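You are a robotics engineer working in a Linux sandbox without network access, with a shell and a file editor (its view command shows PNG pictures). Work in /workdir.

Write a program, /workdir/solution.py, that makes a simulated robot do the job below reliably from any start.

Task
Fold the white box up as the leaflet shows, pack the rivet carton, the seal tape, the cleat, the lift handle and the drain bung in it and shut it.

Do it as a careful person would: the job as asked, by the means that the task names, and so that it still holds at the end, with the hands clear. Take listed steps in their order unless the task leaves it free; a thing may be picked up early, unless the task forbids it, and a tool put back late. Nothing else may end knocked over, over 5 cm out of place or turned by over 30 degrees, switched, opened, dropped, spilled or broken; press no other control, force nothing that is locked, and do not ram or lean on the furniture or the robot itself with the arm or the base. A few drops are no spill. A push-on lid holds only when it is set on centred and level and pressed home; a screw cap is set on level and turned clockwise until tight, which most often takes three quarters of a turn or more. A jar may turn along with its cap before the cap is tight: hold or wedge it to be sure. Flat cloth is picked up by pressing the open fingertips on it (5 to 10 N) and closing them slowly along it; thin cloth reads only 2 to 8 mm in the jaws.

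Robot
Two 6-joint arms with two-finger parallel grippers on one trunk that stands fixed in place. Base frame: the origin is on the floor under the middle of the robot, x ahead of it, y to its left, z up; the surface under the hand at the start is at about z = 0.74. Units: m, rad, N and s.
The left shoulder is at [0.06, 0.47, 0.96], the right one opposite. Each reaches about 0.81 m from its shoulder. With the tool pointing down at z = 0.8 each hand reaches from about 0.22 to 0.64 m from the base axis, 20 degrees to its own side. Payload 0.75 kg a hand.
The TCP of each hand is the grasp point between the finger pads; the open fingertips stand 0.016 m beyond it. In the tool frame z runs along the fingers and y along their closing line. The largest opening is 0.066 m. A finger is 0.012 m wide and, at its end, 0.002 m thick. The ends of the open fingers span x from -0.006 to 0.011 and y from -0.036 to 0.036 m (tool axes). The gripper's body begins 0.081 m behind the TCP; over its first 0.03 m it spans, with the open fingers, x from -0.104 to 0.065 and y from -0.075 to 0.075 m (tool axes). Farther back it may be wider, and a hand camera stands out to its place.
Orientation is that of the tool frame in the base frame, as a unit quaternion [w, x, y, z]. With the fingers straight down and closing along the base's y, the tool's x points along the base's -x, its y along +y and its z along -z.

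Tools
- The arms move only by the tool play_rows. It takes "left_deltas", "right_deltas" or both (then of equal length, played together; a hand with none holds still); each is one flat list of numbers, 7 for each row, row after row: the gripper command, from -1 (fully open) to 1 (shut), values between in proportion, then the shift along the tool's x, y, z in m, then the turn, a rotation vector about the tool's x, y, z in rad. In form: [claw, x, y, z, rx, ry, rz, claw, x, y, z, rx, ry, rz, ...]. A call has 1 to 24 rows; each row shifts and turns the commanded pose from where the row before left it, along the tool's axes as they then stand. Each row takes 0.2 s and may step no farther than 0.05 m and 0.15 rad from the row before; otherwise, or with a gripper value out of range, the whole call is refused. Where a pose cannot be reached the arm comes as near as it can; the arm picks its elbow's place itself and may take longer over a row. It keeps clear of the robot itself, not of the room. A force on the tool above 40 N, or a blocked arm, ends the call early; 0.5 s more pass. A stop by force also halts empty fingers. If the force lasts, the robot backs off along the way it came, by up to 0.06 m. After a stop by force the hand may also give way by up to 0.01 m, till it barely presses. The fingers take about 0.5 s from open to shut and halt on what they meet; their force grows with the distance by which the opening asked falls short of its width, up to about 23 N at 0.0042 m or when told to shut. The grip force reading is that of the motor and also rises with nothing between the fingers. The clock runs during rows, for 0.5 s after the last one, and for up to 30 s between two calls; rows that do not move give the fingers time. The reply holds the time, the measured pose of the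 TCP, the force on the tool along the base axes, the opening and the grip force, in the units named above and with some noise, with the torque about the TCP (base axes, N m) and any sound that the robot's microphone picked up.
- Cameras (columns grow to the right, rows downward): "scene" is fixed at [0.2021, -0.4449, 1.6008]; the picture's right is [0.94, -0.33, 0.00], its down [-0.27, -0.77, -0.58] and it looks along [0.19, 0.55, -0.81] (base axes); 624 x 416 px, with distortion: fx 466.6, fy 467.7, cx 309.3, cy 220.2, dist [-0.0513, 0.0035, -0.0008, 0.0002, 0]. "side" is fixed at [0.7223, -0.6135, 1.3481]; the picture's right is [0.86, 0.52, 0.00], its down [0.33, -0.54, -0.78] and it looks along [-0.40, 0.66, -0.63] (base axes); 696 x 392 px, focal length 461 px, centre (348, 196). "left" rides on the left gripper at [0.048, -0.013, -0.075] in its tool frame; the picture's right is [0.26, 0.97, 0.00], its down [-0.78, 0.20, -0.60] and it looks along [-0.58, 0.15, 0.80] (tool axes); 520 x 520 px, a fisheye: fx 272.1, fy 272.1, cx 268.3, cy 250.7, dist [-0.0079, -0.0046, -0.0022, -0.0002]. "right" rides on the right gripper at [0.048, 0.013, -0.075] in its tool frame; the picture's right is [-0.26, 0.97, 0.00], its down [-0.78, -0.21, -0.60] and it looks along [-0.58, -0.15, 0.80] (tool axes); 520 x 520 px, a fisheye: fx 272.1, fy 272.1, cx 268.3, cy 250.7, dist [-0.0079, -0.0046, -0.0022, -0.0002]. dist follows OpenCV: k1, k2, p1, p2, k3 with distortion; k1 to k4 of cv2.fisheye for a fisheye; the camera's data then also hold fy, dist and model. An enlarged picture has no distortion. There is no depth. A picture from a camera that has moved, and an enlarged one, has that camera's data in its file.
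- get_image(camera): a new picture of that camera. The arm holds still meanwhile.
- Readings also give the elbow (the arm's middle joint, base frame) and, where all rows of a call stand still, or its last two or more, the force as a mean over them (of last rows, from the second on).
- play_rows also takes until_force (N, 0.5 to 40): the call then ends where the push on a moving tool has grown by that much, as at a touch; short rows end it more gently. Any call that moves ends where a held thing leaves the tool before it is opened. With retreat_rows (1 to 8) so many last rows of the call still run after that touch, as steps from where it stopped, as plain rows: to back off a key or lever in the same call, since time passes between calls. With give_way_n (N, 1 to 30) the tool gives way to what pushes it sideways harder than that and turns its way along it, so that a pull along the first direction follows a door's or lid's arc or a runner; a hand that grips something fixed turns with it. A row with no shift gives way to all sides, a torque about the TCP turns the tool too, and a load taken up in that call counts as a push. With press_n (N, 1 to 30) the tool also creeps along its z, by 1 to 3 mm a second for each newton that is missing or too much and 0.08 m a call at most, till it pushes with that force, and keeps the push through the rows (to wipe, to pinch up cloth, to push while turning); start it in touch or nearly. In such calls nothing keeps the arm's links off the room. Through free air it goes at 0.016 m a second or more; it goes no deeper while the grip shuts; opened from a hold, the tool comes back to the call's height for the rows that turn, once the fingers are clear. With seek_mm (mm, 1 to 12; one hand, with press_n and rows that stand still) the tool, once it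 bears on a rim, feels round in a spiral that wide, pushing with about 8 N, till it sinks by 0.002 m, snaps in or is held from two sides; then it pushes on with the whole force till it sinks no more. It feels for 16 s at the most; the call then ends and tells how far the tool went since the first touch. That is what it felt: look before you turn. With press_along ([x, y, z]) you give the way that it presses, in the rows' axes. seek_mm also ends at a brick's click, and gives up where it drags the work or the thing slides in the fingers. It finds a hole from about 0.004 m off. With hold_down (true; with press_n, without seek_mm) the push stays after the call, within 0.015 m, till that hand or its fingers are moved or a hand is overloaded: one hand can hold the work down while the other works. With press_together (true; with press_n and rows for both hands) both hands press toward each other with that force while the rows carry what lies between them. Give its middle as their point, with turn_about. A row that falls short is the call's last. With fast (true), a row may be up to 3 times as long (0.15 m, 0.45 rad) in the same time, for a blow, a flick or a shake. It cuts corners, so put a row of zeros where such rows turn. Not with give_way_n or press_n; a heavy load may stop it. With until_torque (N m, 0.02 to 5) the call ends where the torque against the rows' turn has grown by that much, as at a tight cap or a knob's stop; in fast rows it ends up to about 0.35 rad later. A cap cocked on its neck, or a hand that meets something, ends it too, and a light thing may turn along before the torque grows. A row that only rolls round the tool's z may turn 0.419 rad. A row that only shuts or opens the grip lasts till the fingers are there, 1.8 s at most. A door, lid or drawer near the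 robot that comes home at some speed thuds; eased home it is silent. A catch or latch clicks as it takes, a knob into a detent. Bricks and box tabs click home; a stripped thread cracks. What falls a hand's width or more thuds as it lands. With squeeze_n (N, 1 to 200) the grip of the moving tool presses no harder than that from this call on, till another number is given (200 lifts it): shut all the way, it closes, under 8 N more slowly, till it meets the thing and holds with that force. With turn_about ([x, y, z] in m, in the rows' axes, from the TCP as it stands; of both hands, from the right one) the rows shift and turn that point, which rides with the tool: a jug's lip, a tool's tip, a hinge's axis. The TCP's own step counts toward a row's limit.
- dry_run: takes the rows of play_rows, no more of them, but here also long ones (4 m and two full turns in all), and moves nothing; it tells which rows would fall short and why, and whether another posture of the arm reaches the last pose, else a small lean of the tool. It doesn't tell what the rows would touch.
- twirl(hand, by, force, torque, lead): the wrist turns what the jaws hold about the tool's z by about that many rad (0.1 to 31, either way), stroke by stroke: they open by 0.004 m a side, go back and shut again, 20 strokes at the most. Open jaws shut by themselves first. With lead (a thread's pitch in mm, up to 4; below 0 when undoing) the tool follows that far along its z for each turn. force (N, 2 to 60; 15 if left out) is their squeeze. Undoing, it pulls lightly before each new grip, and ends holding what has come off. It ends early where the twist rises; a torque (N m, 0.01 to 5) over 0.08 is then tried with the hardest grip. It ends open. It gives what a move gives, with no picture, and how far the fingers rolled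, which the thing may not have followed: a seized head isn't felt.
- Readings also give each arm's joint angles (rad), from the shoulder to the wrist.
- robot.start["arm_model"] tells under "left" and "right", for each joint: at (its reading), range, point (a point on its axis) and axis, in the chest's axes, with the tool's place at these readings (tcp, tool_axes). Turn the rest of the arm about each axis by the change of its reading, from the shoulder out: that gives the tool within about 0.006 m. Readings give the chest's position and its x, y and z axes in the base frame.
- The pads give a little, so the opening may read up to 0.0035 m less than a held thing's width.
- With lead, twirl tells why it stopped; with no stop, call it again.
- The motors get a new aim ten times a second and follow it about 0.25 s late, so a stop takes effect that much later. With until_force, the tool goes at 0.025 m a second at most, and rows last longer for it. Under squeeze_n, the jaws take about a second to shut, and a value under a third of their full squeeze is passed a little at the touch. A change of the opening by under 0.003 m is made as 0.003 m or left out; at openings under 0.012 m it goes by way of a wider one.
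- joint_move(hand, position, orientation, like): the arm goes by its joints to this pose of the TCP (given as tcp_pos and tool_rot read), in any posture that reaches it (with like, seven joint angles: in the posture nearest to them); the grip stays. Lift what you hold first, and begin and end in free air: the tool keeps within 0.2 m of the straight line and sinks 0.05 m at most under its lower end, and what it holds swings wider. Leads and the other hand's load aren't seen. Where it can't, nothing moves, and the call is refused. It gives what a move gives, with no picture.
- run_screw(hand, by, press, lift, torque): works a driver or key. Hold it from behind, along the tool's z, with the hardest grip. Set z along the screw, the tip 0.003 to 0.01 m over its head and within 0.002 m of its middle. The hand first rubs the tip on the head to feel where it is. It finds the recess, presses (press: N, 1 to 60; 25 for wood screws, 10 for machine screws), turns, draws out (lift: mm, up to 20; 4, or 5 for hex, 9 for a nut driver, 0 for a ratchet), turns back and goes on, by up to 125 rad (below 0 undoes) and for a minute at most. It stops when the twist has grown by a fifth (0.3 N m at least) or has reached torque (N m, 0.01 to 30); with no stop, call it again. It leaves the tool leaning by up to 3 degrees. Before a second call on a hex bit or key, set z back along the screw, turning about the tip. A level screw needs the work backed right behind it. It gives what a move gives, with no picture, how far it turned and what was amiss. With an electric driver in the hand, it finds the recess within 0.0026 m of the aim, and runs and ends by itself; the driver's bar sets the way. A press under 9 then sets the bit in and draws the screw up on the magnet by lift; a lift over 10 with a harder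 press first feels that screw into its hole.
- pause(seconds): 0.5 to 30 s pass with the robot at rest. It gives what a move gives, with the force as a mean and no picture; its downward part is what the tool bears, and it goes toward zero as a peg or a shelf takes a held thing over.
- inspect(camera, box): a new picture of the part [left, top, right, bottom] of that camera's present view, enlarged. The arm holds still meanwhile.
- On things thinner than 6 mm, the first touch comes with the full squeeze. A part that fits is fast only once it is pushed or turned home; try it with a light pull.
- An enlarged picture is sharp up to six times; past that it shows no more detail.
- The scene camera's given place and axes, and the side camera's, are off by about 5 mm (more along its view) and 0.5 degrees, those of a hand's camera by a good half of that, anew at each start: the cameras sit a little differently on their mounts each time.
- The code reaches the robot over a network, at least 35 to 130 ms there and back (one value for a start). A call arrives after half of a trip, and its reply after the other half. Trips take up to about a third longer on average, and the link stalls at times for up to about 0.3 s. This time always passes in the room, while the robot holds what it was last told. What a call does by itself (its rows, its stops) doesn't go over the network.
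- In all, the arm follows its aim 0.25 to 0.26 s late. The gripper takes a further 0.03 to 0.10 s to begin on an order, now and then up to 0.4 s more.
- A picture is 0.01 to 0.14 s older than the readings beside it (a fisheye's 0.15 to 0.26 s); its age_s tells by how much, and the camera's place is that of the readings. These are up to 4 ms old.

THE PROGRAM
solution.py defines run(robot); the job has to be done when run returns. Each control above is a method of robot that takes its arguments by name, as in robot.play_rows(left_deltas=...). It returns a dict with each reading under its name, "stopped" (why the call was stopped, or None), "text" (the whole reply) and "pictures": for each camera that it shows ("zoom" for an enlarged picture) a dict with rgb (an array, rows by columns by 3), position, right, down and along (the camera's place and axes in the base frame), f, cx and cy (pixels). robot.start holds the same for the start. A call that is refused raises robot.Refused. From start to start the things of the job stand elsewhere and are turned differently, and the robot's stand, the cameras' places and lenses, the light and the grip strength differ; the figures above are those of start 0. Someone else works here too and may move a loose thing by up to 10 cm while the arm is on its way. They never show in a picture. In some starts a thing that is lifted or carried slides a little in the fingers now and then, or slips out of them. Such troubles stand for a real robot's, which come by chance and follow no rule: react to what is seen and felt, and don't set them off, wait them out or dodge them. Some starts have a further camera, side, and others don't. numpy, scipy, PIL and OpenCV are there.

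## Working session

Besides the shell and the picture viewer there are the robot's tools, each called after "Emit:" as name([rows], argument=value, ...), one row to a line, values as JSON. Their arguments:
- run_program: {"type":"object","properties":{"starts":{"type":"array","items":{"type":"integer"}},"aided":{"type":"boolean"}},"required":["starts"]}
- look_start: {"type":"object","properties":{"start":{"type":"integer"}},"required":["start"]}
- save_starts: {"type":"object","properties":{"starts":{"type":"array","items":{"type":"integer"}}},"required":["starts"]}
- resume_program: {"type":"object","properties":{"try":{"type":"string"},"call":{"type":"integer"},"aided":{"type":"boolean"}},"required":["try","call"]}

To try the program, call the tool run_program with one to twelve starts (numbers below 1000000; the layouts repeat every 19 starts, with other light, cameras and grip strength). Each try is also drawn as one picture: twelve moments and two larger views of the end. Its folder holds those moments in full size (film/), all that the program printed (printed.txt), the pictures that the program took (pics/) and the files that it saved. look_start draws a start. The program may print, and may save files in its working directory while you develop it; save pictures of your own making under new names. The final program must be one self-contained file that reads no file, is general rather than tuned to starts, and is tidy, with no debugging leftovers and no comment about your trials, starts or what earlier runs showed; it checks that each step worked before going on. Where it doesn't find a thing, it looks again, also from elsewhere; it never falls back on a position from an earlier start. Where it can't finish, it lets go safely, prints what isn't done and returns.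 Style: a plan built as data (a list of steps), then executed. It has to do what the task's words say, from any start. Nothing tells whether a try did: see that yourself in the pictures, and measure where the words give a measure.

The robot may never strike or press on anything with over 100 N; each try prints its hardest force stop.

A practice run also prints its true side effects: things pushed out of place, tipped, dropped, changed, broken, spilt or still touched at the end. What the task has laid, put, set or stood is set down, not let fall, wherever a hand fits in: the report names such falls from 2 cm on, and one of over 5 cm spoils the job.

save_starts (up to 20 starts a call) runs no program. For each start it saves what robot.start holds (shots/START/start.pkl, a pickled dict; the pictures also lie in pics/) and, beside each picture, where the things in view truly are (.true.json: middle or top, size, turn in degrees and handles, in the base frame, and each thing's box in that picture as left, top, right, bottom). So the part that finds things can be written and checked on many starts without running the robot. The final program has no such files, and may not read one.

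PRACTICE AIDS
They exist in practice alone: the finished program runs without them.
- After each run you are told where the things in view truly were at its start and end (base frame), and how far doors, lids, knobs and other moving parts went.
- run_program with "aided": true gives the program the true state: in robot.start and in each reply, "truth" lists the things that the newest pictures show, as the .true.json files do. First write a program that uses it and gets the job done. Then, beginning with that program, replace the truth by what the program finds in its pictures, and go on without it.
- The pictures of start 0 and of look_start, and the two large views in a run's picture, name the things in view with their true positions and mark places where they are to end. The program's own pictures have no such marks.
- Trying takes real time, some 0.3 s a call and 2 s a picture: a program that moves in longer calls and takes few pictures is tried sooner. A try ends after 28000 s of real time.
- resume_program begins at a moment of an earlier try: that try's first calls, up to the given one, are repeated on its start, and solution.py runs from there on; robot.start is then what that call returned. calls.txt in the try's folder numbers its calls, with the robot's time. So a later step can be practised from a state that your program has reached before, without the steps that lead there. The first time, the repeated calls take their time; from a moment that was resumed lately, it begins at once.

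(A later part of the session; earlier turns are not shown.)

```bash
cd /workdir && cat dev/rig.py; sed -n 1,80p dev/devtools.py
```

```text
# ---------------------------------------------------------------- moving the soft arms
TIP = pose([0.003, 0.0, 0.016], np.eye(3))
FRICTION = np.array([0.005, 0.0125, 0.007, 0.0015, 0.001, 0.0045])
COMPLIANCE = 1 / np.array([250.0, 265.0, 227.0, 40.0, 40.0, 20.0])
OPEN = 0.066


def sag(hand, q):
    """How far the arm's own weight pulls each joint from its aim."""
    t, p, a = chain(hand, q)
    upper, fore, along, across = (np.cross(v, -UP) @ a.T for v in (p[2] - p[1], p[3] - p[2], t[:3, 2], t[:3, 0]))
    outer = fore + 0.06 * along
    return np.array([0, 42.6 * upper[1] + 38.1 * outer[1], 26.6 * outer[2], 11.6 * along[3] - 2.1 * across[3],
                     8.8 * along[4] - 0.9 * across[4], 0]) / 1000


def aim(z, y=None, x=None):
    """Tool axes with the fingers along z and the closing line (or the camera's side) towards y (or x)."""
    z = unit(z)
    x = unit(np.cross(y, z)) if x is None else unit(x - z * (z @ x))
    return np.column_stack([x, np.cross(z, x), z])


class Goal:
    """Where the fingertips are to be, how far open, and with what force they push on the work."""

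    def __init__(self, p, r, gap=None, push=(0, 0, 0)):
        self.p, self.r, self.gap, self.push = np.array(p, float), np.array(r), gap, np.array(push, float)

    def but(self, by=(0, 0, 0), **new):
        return Goal(**{"p": self.p + by, "r": self.r, "gap": self.gap, "push": self.push, **new})

    def towards(self, other, s):
        return Goal(self.p + s * (other.p - self.p), self.r @ rotm(s * rotv(self.r.T @ other.r)),
                    self.gap + s * (other.gap - self.gap), self.push + s * (other.push - self.push))


class Trouble(Exception):
    """A step did not work."""


def require(condition, otherwise):
    if not condition:
        raise Trouble(otherwise)


class Rig:
    """The robot with its calibration: takes true fingertip goals, gives true poses and pictures."""

    def __init__(self, robot):
        self.robot, self.reply = robot, robot.start
        self.cal, self.ground = Calibration(robot.start), Ground()
        self.lenses = {name: Camera(pic) for name, pic in robot.start["pictures"].items()}
        self.aims, self.goal, self.slide = {}, {}, {}
        self.clicks, self.lost_at = 0, None
        self.trim = {h: np.zeros(3) for h in HANDS}
        for h in HANDS:
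            q = self.joints(h)
            self.aims[h], self.goal[h], self.slide[h] = fk(h, q - sag(h, q)), self.here(h), np.zeros(6)
            if np.linalg.norm(rotv(DOWN @ self.aims[h][:3, :3])) < 0.03:
                self.aims[h][:3, :3] = DOWN

    def joints(self, hand):
        return ik(hand, read_pose(self.reply, hand))

    def tip(self, hand):
        return self.cal.tool(hand, self.joints(hand)) @ TIP

    def gap(self, hand):
        return self.reply[hand + "_grip_width"]

    def here(self, hand):
        t = self.tip(hand)
        return Goal(t[:3, 3], t[:3, :3], self.goal[hand].gap if hand in self.goal else self.gap(hand))

    def miss(self, hand):
        return self.goal[hand].p - self.tip(hand)[:3, 3]

    def joints_for(self, hand, goal):
        return self.cal.joints(hand, pose(goal.p, goal.r) @ inv(TIP))

    def rooms(self, **goals):
        arms = {h: (self.joints_for(h, g), OPEN if g.gap is None else g.gap) for h, g in goals.items()}
        out = rooms(self.ground, arms)
        for h, goal in goals.items():
            if out[h + " joints"] < -0.015:
                out[h + " joints"] -= np.linalg.norm((self.cal.tool(h, arms[h][0]) @ TIP)[:3, 3] - goal.p)
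        return out

    def room(self, **paths):
        """The least spare room while the hands go through these goals together."""
        paths = {h: p if isinstance(p, list) else [p] for h, p in paths.items()}
        for h, path in paths.items():
            if np.abs(np.diff([self.joints_for(h, g) for g in path], axis=0)).max(initial=0) > 3:
                return -0.05
        return min(min(self.rooms(**{h: p[min(k, len(p) - 1)] for h, p in paths.items()}).values())
                   for k in range(max(map(len, paths.values()))))

    def row(self, hand, goal, last_q):
        """One row towards a goal, allowing for the joints' sag, friction and give."""
        q = self.joints_for(hand, goal.but(self.trim[hand]))
        self.slide[hand] = np.clip(self.slide[hand] + (q - last_q) / 0.003, -1, 1)
        load = COMPLIANCE * (goal.push @ jacobian(hand, q)[:3])
        step = inv(self.aims[hand]) @ fk(hand, q - sag(hand, q) + FRICTION * self.slide[hand] + load)
        shift, turn = step[:3, 3], rotv(step[:3, :3])
        shift, turn = shift / max(1, np.linalg.norm(shift) / 0.049), turn / max(1, np.linalg.norm(turn) / 0.149)
        self.aims[hand] = self.aims[hand] @ pose(shift, rotm(turn))
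        return [float(np.clip(1 - 2 * goal.gap / OPEN, -1, 1)), *shift.tolist(), *turn.tolist()], q

    def move(self, speed=0.1, rest=0, trims=None, squeeze=200, **paths):
        """Lead the hands through their goals together."""
        todo = self.stations({h: p if isinstance(p, list) else [p] for h, p in paths.items()}, speed)
        todo += todo[-1:] * rest
        q = {h: self.joints_for(h, self.goal[h].but(self.trim[h])) for h in paths}
        for h in paths:
            angles = np.array([q[h]] + [self.joints_for(h, station[h]) for station in todo])
            if np.abs(np.diff(angles, axis=0)).max() > 2:
                raise Trouble(f"the {h} wrist cannot turn that far")
        self.guard(todo)
        self.trim.update(trims or {})
        while todo:
            rows, done = {h + "_deltas": [] for h in paths}, min(len(todo), 24)
            for station, h in itertools.product(todo[:done], paths):
                row, q[h] = self.row(h, station[h], q[h])
                rows[h + "_deltas"] += row
            self.reply = self.robot.play_rows(squeeze_n=squeeze, **rows)
            self.clicks += self.reply["text"].count("click")
            stop = self.reply["stopped"] or "out of reach" in self.reply["text"] and "a hand could not reach"
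            if stop:
                self.aims = {h: fk(h, self.joints(h) - sag(h, self.joints(h))) for h in HANDS}
                self.goal.update({h: self.here(h) for h in paths})
                if "left the tool" not in stop:
                    raise Trouble(stop)
                self.lost_at = self.goal[next(iter(paths))].p
                done = int(re.search(r"row (\d+)|$", stop).group(1) or done)
            self.goal.update(todo[done - 1])
            todo = todo[done:]

    def past_deck(self, hand, goal):
        """The goal, moved ahead as far as it takes to clear the robot's deck."""
        return goal.but([max(-self.rooms(**{hand: goal})[hand + " deck"], 0), 0, 0])

    def way(self, hand, a, b):
        """Goals from a to b along which the joints turn evenly, and the height changes evenly."""
        qa, qb = self.joints_for(hand, a), self.joints_for(hand, b)
        n = 1 + int(max(np.linalg.norm(b.p - a.p) / 0.033, np.linalg.norm((qb - qa)[3:]) / 0.12))
        tips = [self.cal.tool(hand, qa + (qb - qa) * k / n) @ TIP for k in range(1, n)]
        return [Goal([*t[:2, 3], z], t[:3, :3], b.gap) for t, z in zip(tips, np.linspace(a.p[2], b.p[2], n + 1)[1:])] + [b]

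    def detour(self, hand, a, b):
        """The way for a hand with a load, bowed towards the robot till both clear what stands on the table."""
        way, load = self.way(hand, a, b), np.array([[*rz(k * np.pi / 6) @ [0.06, 0, -0.015], 0] for k in range(12)])

        def bowed(by):
            return [self.past_deck(hand, g.but([-by * np.sin(np.pi * k / len(way)), 0, 0])) for k, g in enumerate(way[:-1], 1)]

        def cost(by):
            return 0.02 * by - sum(min(0, self.room(**{hand: g}), self.ground.room(load + [*g.p, 0])) for g in bowed(by))

        return bowed(min(np.linspace(0, 0.5, 8) * np.linalg.norm(b.p - a.p), key=cost)) + [b]

    def travel(self, hand, goal, clear, below=0.0, squeeze=200):
        """Go up, over what is in the way (the balls clear, by below more) and down to a goal in free air."""
        start, other = self.goal[hand].but(push=(0, 0, 0)), OTHER[hand]
        best = (-1, None)
        for height in TABLE + below + np.array([0.05, 0.09, 0.13, 0.18, 0.24]):
            a, b = (self.past_deck(hand, g.but(UP * max(height - g.p[2], 0))) for g in (start, goal))
            way = self.way(hand, a, b)
            room = min(self.room(**{hand: way[::2], other: self.goal[other]}), min(
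                min(apart(body(hand, self.joints_for(hand, g), OPEN), clear) - 0.025, g.p[2] - TABLE - 0.03) - below
                for g in way[::2]))
            if room > best[0] + 0.002:
                best = room, [a] + way + [goal]
            if room > 0.004:
                break
        self.move(speed=0.2, rest=1, squeeze=squeeze, **{hand: best[1]})
        self.learn_trim(hand)

    def settle(self, hand, within=0.001, axes=(1, 1, 1), tries=4, squeeze=200):
        """Trim the aim till the free fingertips are at their goal."""
        for _ in range(tries):
            miss = self.miss(hand) * axes
            if np.linalg.norm(miss) < within:
                return
            self.move(trims={hand: np.clip(self.trim[hand] + 0.7 * miss, -0.02, 0.02)}, squeeze=squeeze,
                      **{hand: self.goal[hand]})

    def learn_trim(self, hand):
        self.trim[hand] = self.trim[hand] + 0.4 * self.miss(hand)

    def learn_fingers(self, hand):
        """The fingertips rest on a surface of known height: that tells how long the fingers truly are."""
        if self.reply[hand + "_ft_force"][2] > 5:
            self.cal.fingers[hand][2, 3] += np.clip(self.miss(hand)[2], -0.004, 0.002) / self.goal[hand].r[2, 2]

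    def creep(self, hand, goals):
        """Go through goals in a row, trimming the aim at each, while the joints keep sliding one way."""
        for k, goal in enumerate(goals):
            self.move(speed=0.03, trims={hand: self.trim[hand] + 0.5 * (k > 0) * self.miss(hand)}, **{hand: goal})

    def look(self, name, at=None, radius=None):
        """A calibrated picture, enlarged to a ball round a point if one is given."""
        q, lens = self.joints(name) if name in HANDS else None, self.lenses[name]
        t = self.cal.camera(name, q, lens.t)
        if at is None:
            pic = self.robot.get_image(camera=name)["pictures"][name]
        else:
            size = np.array(lens.rgb.shape[1::-1])
            u = np.clip(lens.lens((at - t[:3, 3]) @ t[:3, :3]), 10, size - 10)
            k = lens.f[0] * radius / np.linalg.norm(at - t[:3, 3])
            part = np.r_[np.maximum(u - k, 0), np.minimum(u + k, size)]
            pic = self.robot.inspect(camera=name, box=[int(v) for v in part])["pictures"]["zoom"]
        return self.place(View(pic, name, q))

    def place(self, view):
        view.t, view.mount = self.cal.camera(view.name, view.q, self.lenses[view.name].t), self.cal.mount.get(view.name)
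        return view

    def roomiest(self, options, enough=0.005):
        """The first of the options (paths by hand) that has room enough, else the one with most."""
        best = (-1, None)
        for paths in options:
            best = max(best, (self.room(**paths), paths), key=first)
            if best[0] > enough:
                break
        return best[1]

    def wait(self, seconds):
        for _ in range(int(np.ceil(seconds / 30))):
            self.reply = self.robot.pause(seconds=max(float(seconds / np.ceil(seconds / 30)), 0.5))

    def stations(self, paths, speed):
        """The hands' goals row by row; a hand whose list is shorter waits at its last."""
        out = [{h: self.goal[h] for h in paths}]
        for k in range(max(map(len, paths.values()))):
            ends = {h: path[min(k, len(path) - 1)] for h, path in paths.items()}
            legs = {h: (out[-1][h], g.but(gap=out[-1][h].gap if g.gap is None else g.gap)) for h, g in ends.items()}
            n = int(np.ceil(max(max(np.linalg.norm(b.p - a.p) / (0.2 * speed), np.linalg.norm(b.push - a.push) / 6,
                                    np.linalg.norm(rotv(a.r.T @ b.r)) / 0.13, 1) for a, b in legs.values())))
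            out += [{h: a.towards(b, j / n) for h, (a, b) in legs.items()} for j in range(1, n + 1)]
        return out[1:]

    def guard(self, stations):
        """Refuse a move that would lead into the table, the deck or the other arm."""
        now = self.rooms(**self.goal)
        for station in stations[::-2]:
            for kind, room in self.rooms(**self.goal | station).items():
                if room < min(TOUCHING.get(kind.split()[-1], -1), now[kind] - 0.002):
                    raise Trouble(f"no room ({kind})")


# ==== development harness (not part of the final program)
import pickle, base64, zlib, time, traceback
np.set_printoptions(precision=1, suppress=True, linewidth=200)
import builtins
_out = open('out.txt', 'w')
def print(*a, **k): builtins.print(*a, **k, file=_out, flush=True)
class Spy:
    def __init__(s, robot): s._r, s.start, s.Refused, s.n, s.log, s.rig = robot, robot.start, robot.Refused, 0, [], None
    def __getattr__(s, name):
        def call(**kw):
            r = getattr(s._r, name)(**kw); s.n += 1
            if name == 'play_rows':
                g = s.rig
                s.log.append(dict(kind='move', n=s.n, hands=[h for h in HANDS if h + '_deltas' in kw], r={k: v for k, v in r.items() if k not in ('pictures', 'truth')},
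                    aims={h: g.aims[h].copy() for h in HANDS}, slide=dict(g.slide), trim=dict(g.trim), goal={h: dict(vars(g.goal[h])) for h in HANDS}))
                odd = [l for l in r['text'].split('\n') if not l.startswith(('time', 'left_', 'right_', 'chest', 'left joints', 'right joints', 'stops so far'))]
                if odd or r['stopped']: print('  !! call', s.n, odd, r['stopped'])
            s.truth = r.get('truth')
            return r
        return call
_look = Rig.look
def look_logged(self, name, at=None, radius=None):
    v = _look(self, name, at, radius)
    v.n = self.robot.n; cv2.imwrite(f'p{v.n:03d}_{name}.jpg', v.rgb[:, :, ::-1], [1, 97])
    self.robot.log.append(dict(kind='pic', n=self.robot.n, name=name, q=v.q, t=v.t.copy(), given=v.given, f=v.f, c=v.c, model=v.model, dist=v.dist, truth=self.robot.truth,
        tips={h: self.tip(h) for h in HANDS}, gaps={h: self.gap(h) for h in HANDS}, box=(JOB.box.t.copy(), JOB.box.angles.copy()) if getattr(JOB, 'box', None) else None))
    return v
Rig.look = look_logged
JOB = None
def truth_line(est=False, loose=()):
    out = []
    for t in JOB.rig.robot.truth or []:
        if t['name'] == 'white box':
            c = np.array(t['centre']); b = JOB.box
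            out.insert(0, f"off{((c - b.t[:3, 3]) @ rz(b.yaw) * 1000).round().astype(int)[:2]}{t['yaw'] - np.degrees(b.yaw):.0f}" + (f" tilt {t['tilt']}" if t['tilt'] else ''))
        elif 'now' in t and t['name'][10:] in TRUE_NAME:
            n = TRUE_NAME[t['name'][10:]]; wrong = est and abs(JOB.box[n] - t['now']) > 4
            if abs(t['now'] - LAST.get(n, 0)) > (1.2 if n in LID and LAST.get('lid', 0) > 50 else 3) or wrong or n in loose: out.append(f"{short(n)}={t['now']:.0f}" + (f"({JOB.box[n]:.0f})" if wrong else '')); LAST[n] = t['now']
    return ' '.join(out[:1] + sorted(out[1:]))
def snap(tag):
    spy = JOB.rig.robot; JOB.rig.robot = None
    for l in JOB.rig.lenses.values(): l.rgb = np.zeros_like(l.rgb)
    def plain(o):
        if isinstance(o, dict): return {k: plain(v) for k, v in o.items()}
        if isinstance(o, (list, tuple)): return type(o)(plain(v) for v in o)
        if isinstance(o, View): return None
        if type(o).__name__ in globals() and hasattr(o, '__dict__'): return {'__cls': type(o).__name__, **plain(vars(o))}
        return o
    open(f'snap_{spy.n}.pkl', 'wb').write(zlib.compress(pickle.dumps((spy.n, plain(JOB))))); JOB.rig.robot = spy
    print(f'== snap {spy.n} {tag} t={JOB.rig.reply["time"]}')
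def unplain(o):
    if isinstance(o, dict):
        d = {k: unplain(v) for k, v in o.items()}
        if '__cls' in d:
            x = object.__new__(globals()[d.pop('__cls')]); x.__dict__.update(d); return x
        return d
    if isinstance(o, (list, tuple)): return type(o)(unplain(v) for v in o)
    return o
def run(robot):
    global JOB
    spy = Spy(robot)
    if STATE:
        spy.n, d = pickle.loads(zlib.decompress(base64.b64decode(STATE))); JOB = unplain(d); JOB.rig.robot = spy
        for n, t in JOB.things.items():
            if not hasattr(t, 'looks'): JOB.things[n] = Thing(*next(a for a in THINGS if a[0] == n)); JOB.things[n].t = t.t
    else: JOB = Job(spy)
    spy.rig = JOB.rig
    try: experiment(JOB)
    except Exception: print(*[l for l in traceback.format_exc().split("\n") if "~~" not in l and "^^" not in l][-8:], sep="\n")
    pickle.dump(spy.log, open('log.pkl', 'wb')); snap('end')
def show(tag, *hands):
    rig = JOB.rig
    print(rig.robot.n, tag, *[f"| {h[0]} {JOB.local(h)} e{(rig.tip(h)[:3,3]-rig.goal[h].p)@rz(JOB.box.yaw)*1000} F{np.array(rig.reply.get(h+'_mean force',rig.reply[h+'_ft_force']))@rz(JOB.box.yaw)} g{rig.gap(h)*1000:.1f}" for h in hands or HANDS])
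def peek(u=0, v=0, r=0.2, cams=('scene',), w=20):
    for c in cams: JOB.rig.look(c, JOB.box.t[:3, 3] + rz(JOB.box.yaw) @ [u, v, w] / 1000, r) if r else JOB.rig.look(c)
    print('    pic', JOB.rig.robot.n, truth_line())
def true_angle(name):
    for t in JOB.rig.robot.truth or []:
```

```bash
cd /workdir && cat dev/load.py; sed -n 80,120p dev/devtools.py; ls runs/122_start333 | head -20; cat runs/122_start333/out.txt; ls runs | wc -l; ls runs/*/log.pkl | wc -l
```

```text
exec(open('/workdir/dev/off.py').read())
import zlib,glob
def unplain(o):
    if isinstance(o, dict):
        d = {k: unplain(v) for k, v in o.items()}
        if '__cls' in d:
            x = object.__new__(globals()[d.pop('__cls')]); x.__dict__.update(d); return x
        return d
    if isinstance(o, (list, tuple)): return type(o)(unplain(v) for v in o)
    return o
def load(run,n=None):
    d=sorted(glob.glob(f'/workdir/runs/{run}*'))[0]
    n=n or max(int(f.split('_')[-1][:-4]) for f in glob.glob(d+'/snap_*'))
    return unplain(pickle.loads(zlib.decompress(open(f'{d}/snap_{n}.pkl','rb').read()))[1]),{e['n']:e for e in pickle.load(open(d+'/log.pkl','rb'))}
    for t in JOB.rig.robot.truth or []:
        if t['name'] == 'white box ' + name: return t['now']
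    return -1
TRUE_NAME = {'front wall': 'front', 'wall top': 'top', 'inner wall': 'inner', 'back wall': 'back', 'lid': 'lid', 'lid flap': 'flap'}
for a_, b_ in (('left', 'near'), ('right', 'far')):
    TRUE_NAME.update({a_ + ' side': b_, a_ + ' front ear': b_ + ' front ear', a_ + ' back ear': b_ + ' back ear', a_ + ' lid wing': b_ + ' wing'})
def short(n): return ''.join(w[0] for w in n.split()) if ' ' in n else n
LAST = {}
_move = Rig.move
def move_checked(self, speed=0.1, rest=0, trims=None, squeeze=200, **paths):
    P = {h: paths.get(h, self.goal[h]) for h in HANDS}; P = {h: p if isinstance(p, list) else [p] for h, p in P.items()}; worst = (0,)
    for k in range(max(map(len, P.values()))):
        for n, v in self.rooms(**{h: p[min(k, len(p) - 1)] for h, p in P.items()}).items():
            if n.split()[0] in paths or n.startswith('the'): worst = min(worst, (round(v * 1000), n, k))
    if worst[0] < 0: print('  ?? call', self.robot.n + 1, worst, where())
    return _move(self, speed, rest, trims, squeeze, **paths)
Rig.move = move_checked

def where(): return '>'.join(f.name for f in traceback.extract_stack() if hasattr(Job, f.name))

def why(**paths):
    paths = {h: p if isinstance(p, list) else [p] for h, p in paths.items()}
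    return '%d %s@%d' % min((round(v * 1000), n, k) for k in range(max(map(len, paths.values()))) for n, v in JOB.rig.rooms(**{h: p[min(k, len(p) - 1)] for h, p in paths.items()}).items())

def compare(box, views, matched, sought, loose):
    T = [t for e in JOB.rig.robot.log[-len(views):] for t in e.get('truth') or []]
    JOB.rig.robot.truth = list({t['name']: t for t in T}.values()); old, JOB.box = JOB.box, box
    JOB.rig.robot.log[-1]['watch'] = (len(views), loose)
    print('    seen', JOB.rig.robot.n, f'{matched.sum()}/{sought.sum()}', *[f'{short(n)}~{JOB.box[n]:.0f}' for n in loose or ()], truth_line(True, loose or ())); JOB.box = old


def note_thing(thing, score, t):
    T = [x for e in JOB.rig.robot.log for x in e.get('truth') or [] if x['name'] == thing.name][-1:]
    print('    thing', JOB.rig.robot.n, thing.name, f'{score:.2f}', *[f"off{((x['centre'][:2] - t[:2, 3]) * 1000).round().astype(int)}{(x['yaw'] - np.degrees(np.arctan2(t[1, 0], t[0, 0])) + 90) % 180 - 90:.0f} tilt {x['tilt']}" for x in T])


def note_place(stay, best, paths):
    print('    place', round(stay * 1000), '>', round(best[0] * 1000), (best[1] * [1000, 1000, 57.3]).round(), [why(**p) for p in paths(JOB.box.put(*best[1]))])
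calls.txt
film
film.png
log.pkl
out.txt
p002_scene.jpg
p003_side.jpg
p005_left.jpg
p007_left.jpg
p009_left.jpg
p011_left.jpg
p013_left.jpg
p016_left.jpg
p018_left.jpg
p021_right.jpg
p023_right.jpg
p025_right.jpg
p027_right.jpg
p030_right.jpg
p032_right.jpg
    thing 40 rivet carton 0.95 off[-2  1]-1 tilt 0
    thing 40 seal tape 0.93 off[-1  2]66 tilt 0
    thing 40 cleat 0.88 off[-2  2]1 tilt 0
    thing 40 lift handle 0.82 off[-2  0]0 tilt 0
    thing 40 drain bung 0.90 off[-3  3]-1 tilt 11
== snap 40 find the blank and the things t=76.6
    place -22 > 5 [330. 213.  17.] ['7 left joints@0', '8 right joints@0']
   fingers 0.4 0.2
    seen 53 878/1010 off[-2  2]0
    place -2 > 6 [335. 213.  17.] ['6 left joints@0', '7 right joints@0']
   fingers 0.9 -0.0
    seen 64 920/1024 off[-1  3]1
    place -1 > 6 [335. 213.  17.] ['6 left joints@0', '7 right joints@0']
   fingers 0.3 0.0
    seen 76 930/1024 off[-1  2]0
    place -1 > 6 [335. 213.  17.] ['6 left joints@0', '7 right joints@0']
   fingers 0.2 0.0
    seen 89 884/1020 off[-2  2]1
    place 0 > 6 [335. 213.  17.] ['6 left joints@0', '7 right joints@0']
   fingers 0.7 0.1
    seen 102 895/1027 off[-1  3]1
    place 1 > 6 [335. 213.  17.] ['6 left joints@0', '7 right joints@0']
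   fingers 0.5 0.3
    seen 114 895/1002 off[-2  2]0
    seen 119 776/816 off[-2  2]0
128 notch | l [ 126.7 -130.2    0.2] e[-0.6 -0.7  0.2] F[ 1.7 -6.5  4.5] g50.0
129 shut | l [ 125.6 -127.9    0.3] e[3.6 2.6 0.3] F[ 4.9 -5.2  5.1] g34.8
  !! call 130 ['stopped in row 6 (left hand): the held thing left the tool; the commanded pose is now the measured one'] stopped in row 6 (left hand): the held thing left the tool; the commanded pose is now the measured one
131 roll | l [ 115.2 -125.8   10.6] e[-1.9  4.7 -6. ] F[ 1.4  3.3 21.1] g25.1
    pic 132 off[-23  -4]10
    seen 139 840/958 far~-0 off[-1  2]0 far=-0
  TROUBLE 139 fold the far side up - the side did not come off the table ['fold_side', 'start_side']
    pic 140 off[-1  2]0
    seen 150 1221/1347 far~-1 ffe~1 fbe~0 off[-1  2]0 far=-0 fbe=0
    place -3 > 5 [320. 199.  17.] ['7 left joints@0', '11 right joints@0']
   fingers 0.4 0.1
    seen 164 813/955 off[-1  2]0
    place 0 > 6 [320. 199.  17.] ['7 left joints@0', '11 right joints@0']
   fingers 0.5 0.1
    seen 176 873/1016 off[-2  3]-0
    seen 181 726/766 off[-1  2]-0
190 notch | l [ 127.6 -128.9    0.5] e[-0.8  0.6  0.5] F[-0.  -1.8  4.9] g50.0
191 shut | l [ 127.7 -127.3    0.2] e[5.7 3.2 0.2] F[ 5.5 -5.7  4.1] g34.8
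  !! call 192 ['stopped in row 6 (left hand): the held thing left the tool; the commanded pose is now the measured one'] stopped in row 6 (left hand): the held thing left the tool; the commanded pose is now the measured one
193 roll | l [ 117.2 -126.6   11. ] e[ 0.1  3.9 -5.6] F[ 1.9  3.  21.4] g24.8
    pic 194 off[-21  -6]11
    seen 201 817/924 far~-0 off[0 2]0 far=0
  TROUBLE 201 fold the far side up - the side did not come off the table ['fold_side', 'start_side']
    pic 202 off[0 2]0
== snap 202 end t=302.2
262
217
```

```bash
cd /workdir && F=""; for s in 323 335 336 337 339 340 341 343 357; do F="$F $(ls runs/110_start$s/pics/*_zoom.png | tail -1)"; done; python3 dev/mont.py 3 400 $F
```

```text
(no output)
```

View /workdir/pics/a.png

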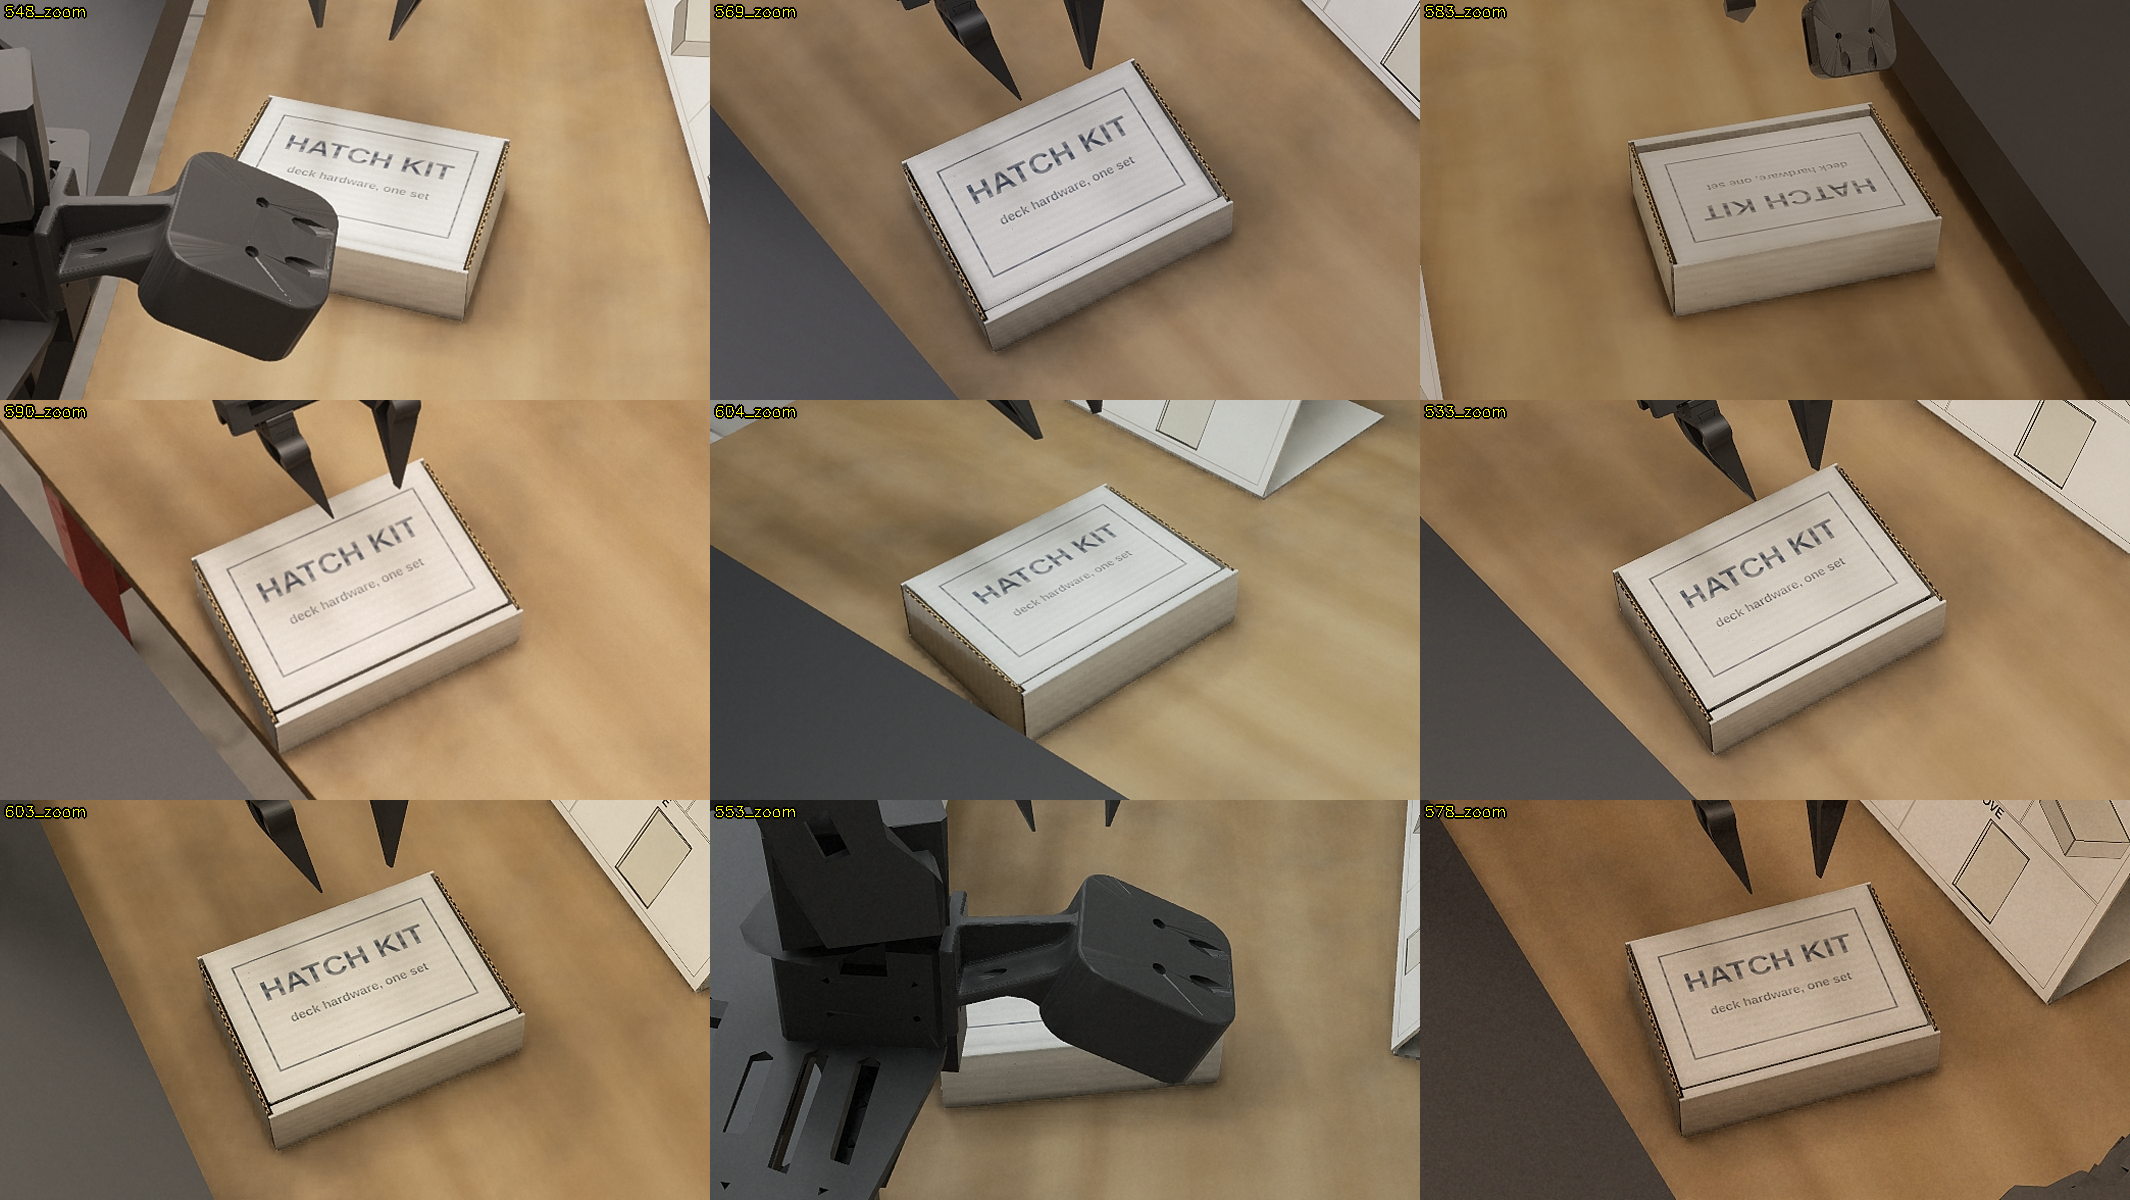

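```bash
cd /workdir && cat > /tmp/st.py <<'E'
import glob,re,pickle,numpy as np
np.set_printoptions(precision=1,suppress=True,linewidth=200)
rows=[]
for d in glob.glob('runs/*'):
    r=int(d.split('/')[1].split('_')[0])
    if r<70 or r in (113,115,116,117,118,119,120,121): continue
    try: out=open(d+'/out.txt').read(); log=pickle.load(open(d+'/log.pkl','rb'))
    except Exception: continue
    for m in re.finditer(r'^(\d+) roll \| l \[\s*(\S+).* g([\d.]+)$',out,re.M):
        n,u,g=int(m[1]),float(m[2]),float(m[3])
        pics=[e for e in log if e['kind']=='pic' and e['n']<n and e['box'] is not None]
        if not pics: continue
        t=pics[-1]['box'][0]
        nxt=re.search(r'seen .*?(far|near)~(\S+)',out[m.end():])
        rows.append((u>0,t[0,3],t[1,3],np.degrees(np.arctan2(t[1,0],t[0,0])),g,nxt[2] if nxt else '?',d[5:]))
for r in sorted(rows,key=lambda r:(not r[0],r[3])):
    if r[0] or r[4]<31: print('far ' if r[0] else 'near','%.3f %.3f %5.1f g%.1f'%r[1:5],*r[5:], int(r[6].split('start')[1])%19)
print(sum(not r[0] for r in rows))
E
python3 /tmp/st.py
```

```text
far  0.359 0.218 -19.2 g33.3 19 076_start206 16
far  0.361 0.208 -18.9 g32.9 20 079_start70 13
far  0.369 0.265 -18.0 g27.4 16 099_start280 14
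far  0.361 0.216 -18.0 g27.5 17 079_start2 2
far  0.377 0.258 -17.9 g25.2 14 098_start261 14
far  0.389 0.257 -16.8 g33.5 19 099_start277 11
far  0.393 0.249 -16.7 g25.1 -0 098_start258 11
far  0.394 0.249 -16.1 g24.0 14 079_start49 11
far  0.351 0.228 -15.3 g24.5 7 100_start301 16
far  0.363 0.213 -14.7 g27.5 17 074_start2 2
far  0.369 0.245 -13.4 g33.6 19 076_start107 12
far  0.399 0.252 -13.2 g32.7 19 088_start220 11
far  0.359 0.265 -10.5 g32.4 19 079_start90 14
far  0.358 0.239 -10.3 g32.4 19 100_start290 5
far  0.353 0.263  -9.4 g33.9 19 074_start14 14
far  0.354 0.254  -9.2 g33.5 19 094_start242 14
far  0.370 0.255  -8.8 g24.3 5 098_start258 11
far  0.285 0.282  -6.5 g27.7 17 099_start275 9
far  0.321 0.262  -6.0 g33.9 20 088_start218 9
far  0.309 0.204  -5.2 g33.8 19 098_start247 0
far  0.319 0.208  -4.9 g27.4 17 112_start301 16
far  0.285 0.278  -4.5 g33.3 19 098_start256 9
far  0.306 0.200  -3.4 g33.0 18 099_start266 0
far  0.307 0.264  -3.4 g33.8 20 079_start28 9
far  0.301 0.191  -2.5 g25.2 -0 088_start209 0
far  0.304 0.184  -2.3 g25.5 -0 088_start209 0
far  0.299 0.196  -2.2 g25.2 -0 088_start209 0
far  0.379 0.244  -2.1 g34.3 19 088_start221 12
far  0.326 0.217  -1.9 g34.2 20 100_start287 2
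far  0.305 0.181  -1.9 g25.5 -0 092_start209 0
far  0.346 0.247  -1.7 g28.1 18 108_start316 12
far  0.304 0.202  -1.7 g33.9 20 093_start209 0
far  0.299 0.196  -1.6 g25.2 -0 092_start209 0
far  0.306 0.217  -1.4 g33.3 19 094_start244 16
far  0.313 0.204  -1.3 g34.0 19 094_start229 1
far  0.309 0.204  -1.3 g33.6 19 108_start324 1
far  0.292 0.210  -1.2 g24.6 -0 092_start209 0
far  0.314 0.176  -0.8 g34.3 20 074_start1 1
far  0.293 0.208  -0.5 g24.9 -0 088_start209 0
far  0.303 0.210  -0.2 g34.2 19 114_start301 16
far  0.310 0.196   0.2 g34.3 20 104_start305 1
far  0.293 0.214   0.5 g25.2 -0 088_start209 0
far  0.309 0.205   0.6 g34.1 20 094_start241 13
far  0.355 0.247   0.8 g34.2 21 098_start259 12
far  0.356 0.236   0.8 g34.3 20 099_start278 12
far  0.300 0.200   0.9 g33.7 18 100_start286 1
far  0.308 0.198   1.0 g34.2 20 102_start305 1
far  0.305 0.205   1.2 g26.9 18 100_start298 13
far  0.340 0.220   1.6 g27.5 17 099_start270 4
far  0.294 0.267   1.8 g33.0 18 100_start275 9
far  0.314 0.196   2.4 g33.6 20 094_start230 2
far  0.338 0.216   3.0 g24.8 9 122_start312 8
far  0.317 0.237   3.0 g33.9 20 098_start252 5
far  0.363 0.233   3.9 g26.0 7 076_start23 4
far  0.328 0.229   4.0 g26.0 0 088_start214 5
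far  0.358 0.232   4.2 g25.7 17 088_start213 4
far  0.340 0.227   4.5 g33.5 20 098_start251 4
far  0.328 0.197   6.0 g25.8 -0 076_start65 8
far  0.322 0.227   6.0 g26.7 15 114_start312 8
far  0.316 0.228   6.0 g26.7 17 094_start236 8
far  0.320 0.230   6.5 g26.7 15 102_start312 8
far  0.310 0.214   6.6 g33.6 20 100_start293 8
far  0.323 0.207   7.0 g34.2 20 076_start65 8
far  0.316 0.222   7.3 g24.8 1 104_start312 8
far  0.298 0.214   7.3 g24.4 1 112_start312 8
far  0.291 0.233  10.4 g24.8 6 112_start312 8
far  0.316 0.175  12.0 g25.7 0 076_start44 6
far  0.308 0.209  13.3 g33.3 19 099_start272 6
far  0.318 0.213  14.8 g33.4 19 094_start234 6
far  0.332 0.203  15.7 g27.6 17 122_start322 18
far  0.324 0.214  16.4 g26.9 18 112_start322 18
far  0.329 0.217  16.4 g33.7 19 098_start265 18
far  0.326 0.215  16.6 g24.7 0 108_start322 18
far  0.329 0.215  16.7 g23.7 7 122_start319 15
far  0.337 0.201  16.9 g25.4 -0 088_start227 18
far  0.327 0.212  17.4 g33.4 19 099_start284 18
far  0.327 0.205  17.6 g33.7 19 079_start132 18
far  0.315 0.214  17.7 g26.5 15 108_start319 15
far  0.302 0.176  17.7 g24.8 -0 076_start44 6
far  0.327 0.217  17.7 g24.5 4 114_start322 18
far  0.290 0.217  17.8 g24.8 14 104_start312 8
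far  0.330 0.211  18.0 g34.3 20 088_start227 18
far  0.296 0.184  19.1 g32.8 19 076_start44 6
far  0.320 0.185  19.2 g33.6 20 074_start7 7
far  0.321 0.182  19.4 g34.2 20 088_start216 7
far  0.323 0.227  19.5 g34.2 20 076_start148 15
far  0.315 0.192  20.0 g34.5 19 098_start254 7
far  0.315 0.197  20.2 g33.1 19 100_start292 7
far  0.319 0.225  20.2 g33.9 20 099_start281 15
far  0.313 0.225  20.5 g34.7 19 094_start243 15
far  0.290 0.198  21.7 g34.2 20 088_start214 5
far  0.310 0.172  22.8 g34.6 19 074_start3 3
far  0.317 0.221  23.1 g24.8 14 114_start333 10
far  0.317 0.221  23.2 g24.8 -0 111_start333 10
far  0.317 0.221  23.4 g24.6 -0 112_start333 10
far  0.304 0.189  23.5 g34.7 18 099_start269 3
far  0.317 0.221  23.8 g33.7 20 094_start238 10
far  0.339 0.214  23.8 g27.5 16 074_start10 10
far  0.340 0.215  24.0 g25.1 -0 122_start333 10
far  0.307 0.184  24.0 g34.3 19 094_start231 3
far  0.309 0.201  25.1 g34.8 19 098_start264 17
far  0.312 0.202  25.5 g34.9 20 100_start302 17
far  0.305 0.206  25.9 g34.3 19 108_start322 18
far  0.304 0.224  26.1 g24.8 -0 112_start333 10
far  0.312 0.196  26.4 g34.5 19 108_start321 17
far  0.325 0.211  26.8 g34.0 20 100_start295 10
far  0.321 0.191  27.0 g34.3 19 088_start226 17
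far  0.323 0.185  27.6 g34.5 20 079_start112 17
far  0.326 0.198  30.3 g24.8 -0 122_start333 10
far  0.293 0.206  33.9 g24.6 -0 111_start333 10
near 0.415 0.209  -1.9 g23.6 0 074_start7 7
near 0.402 0.215   0.1 g23.7 9 102_start312 8
near 0.373 0.258   6.3 g27.7 17 099_start275 9
87
```

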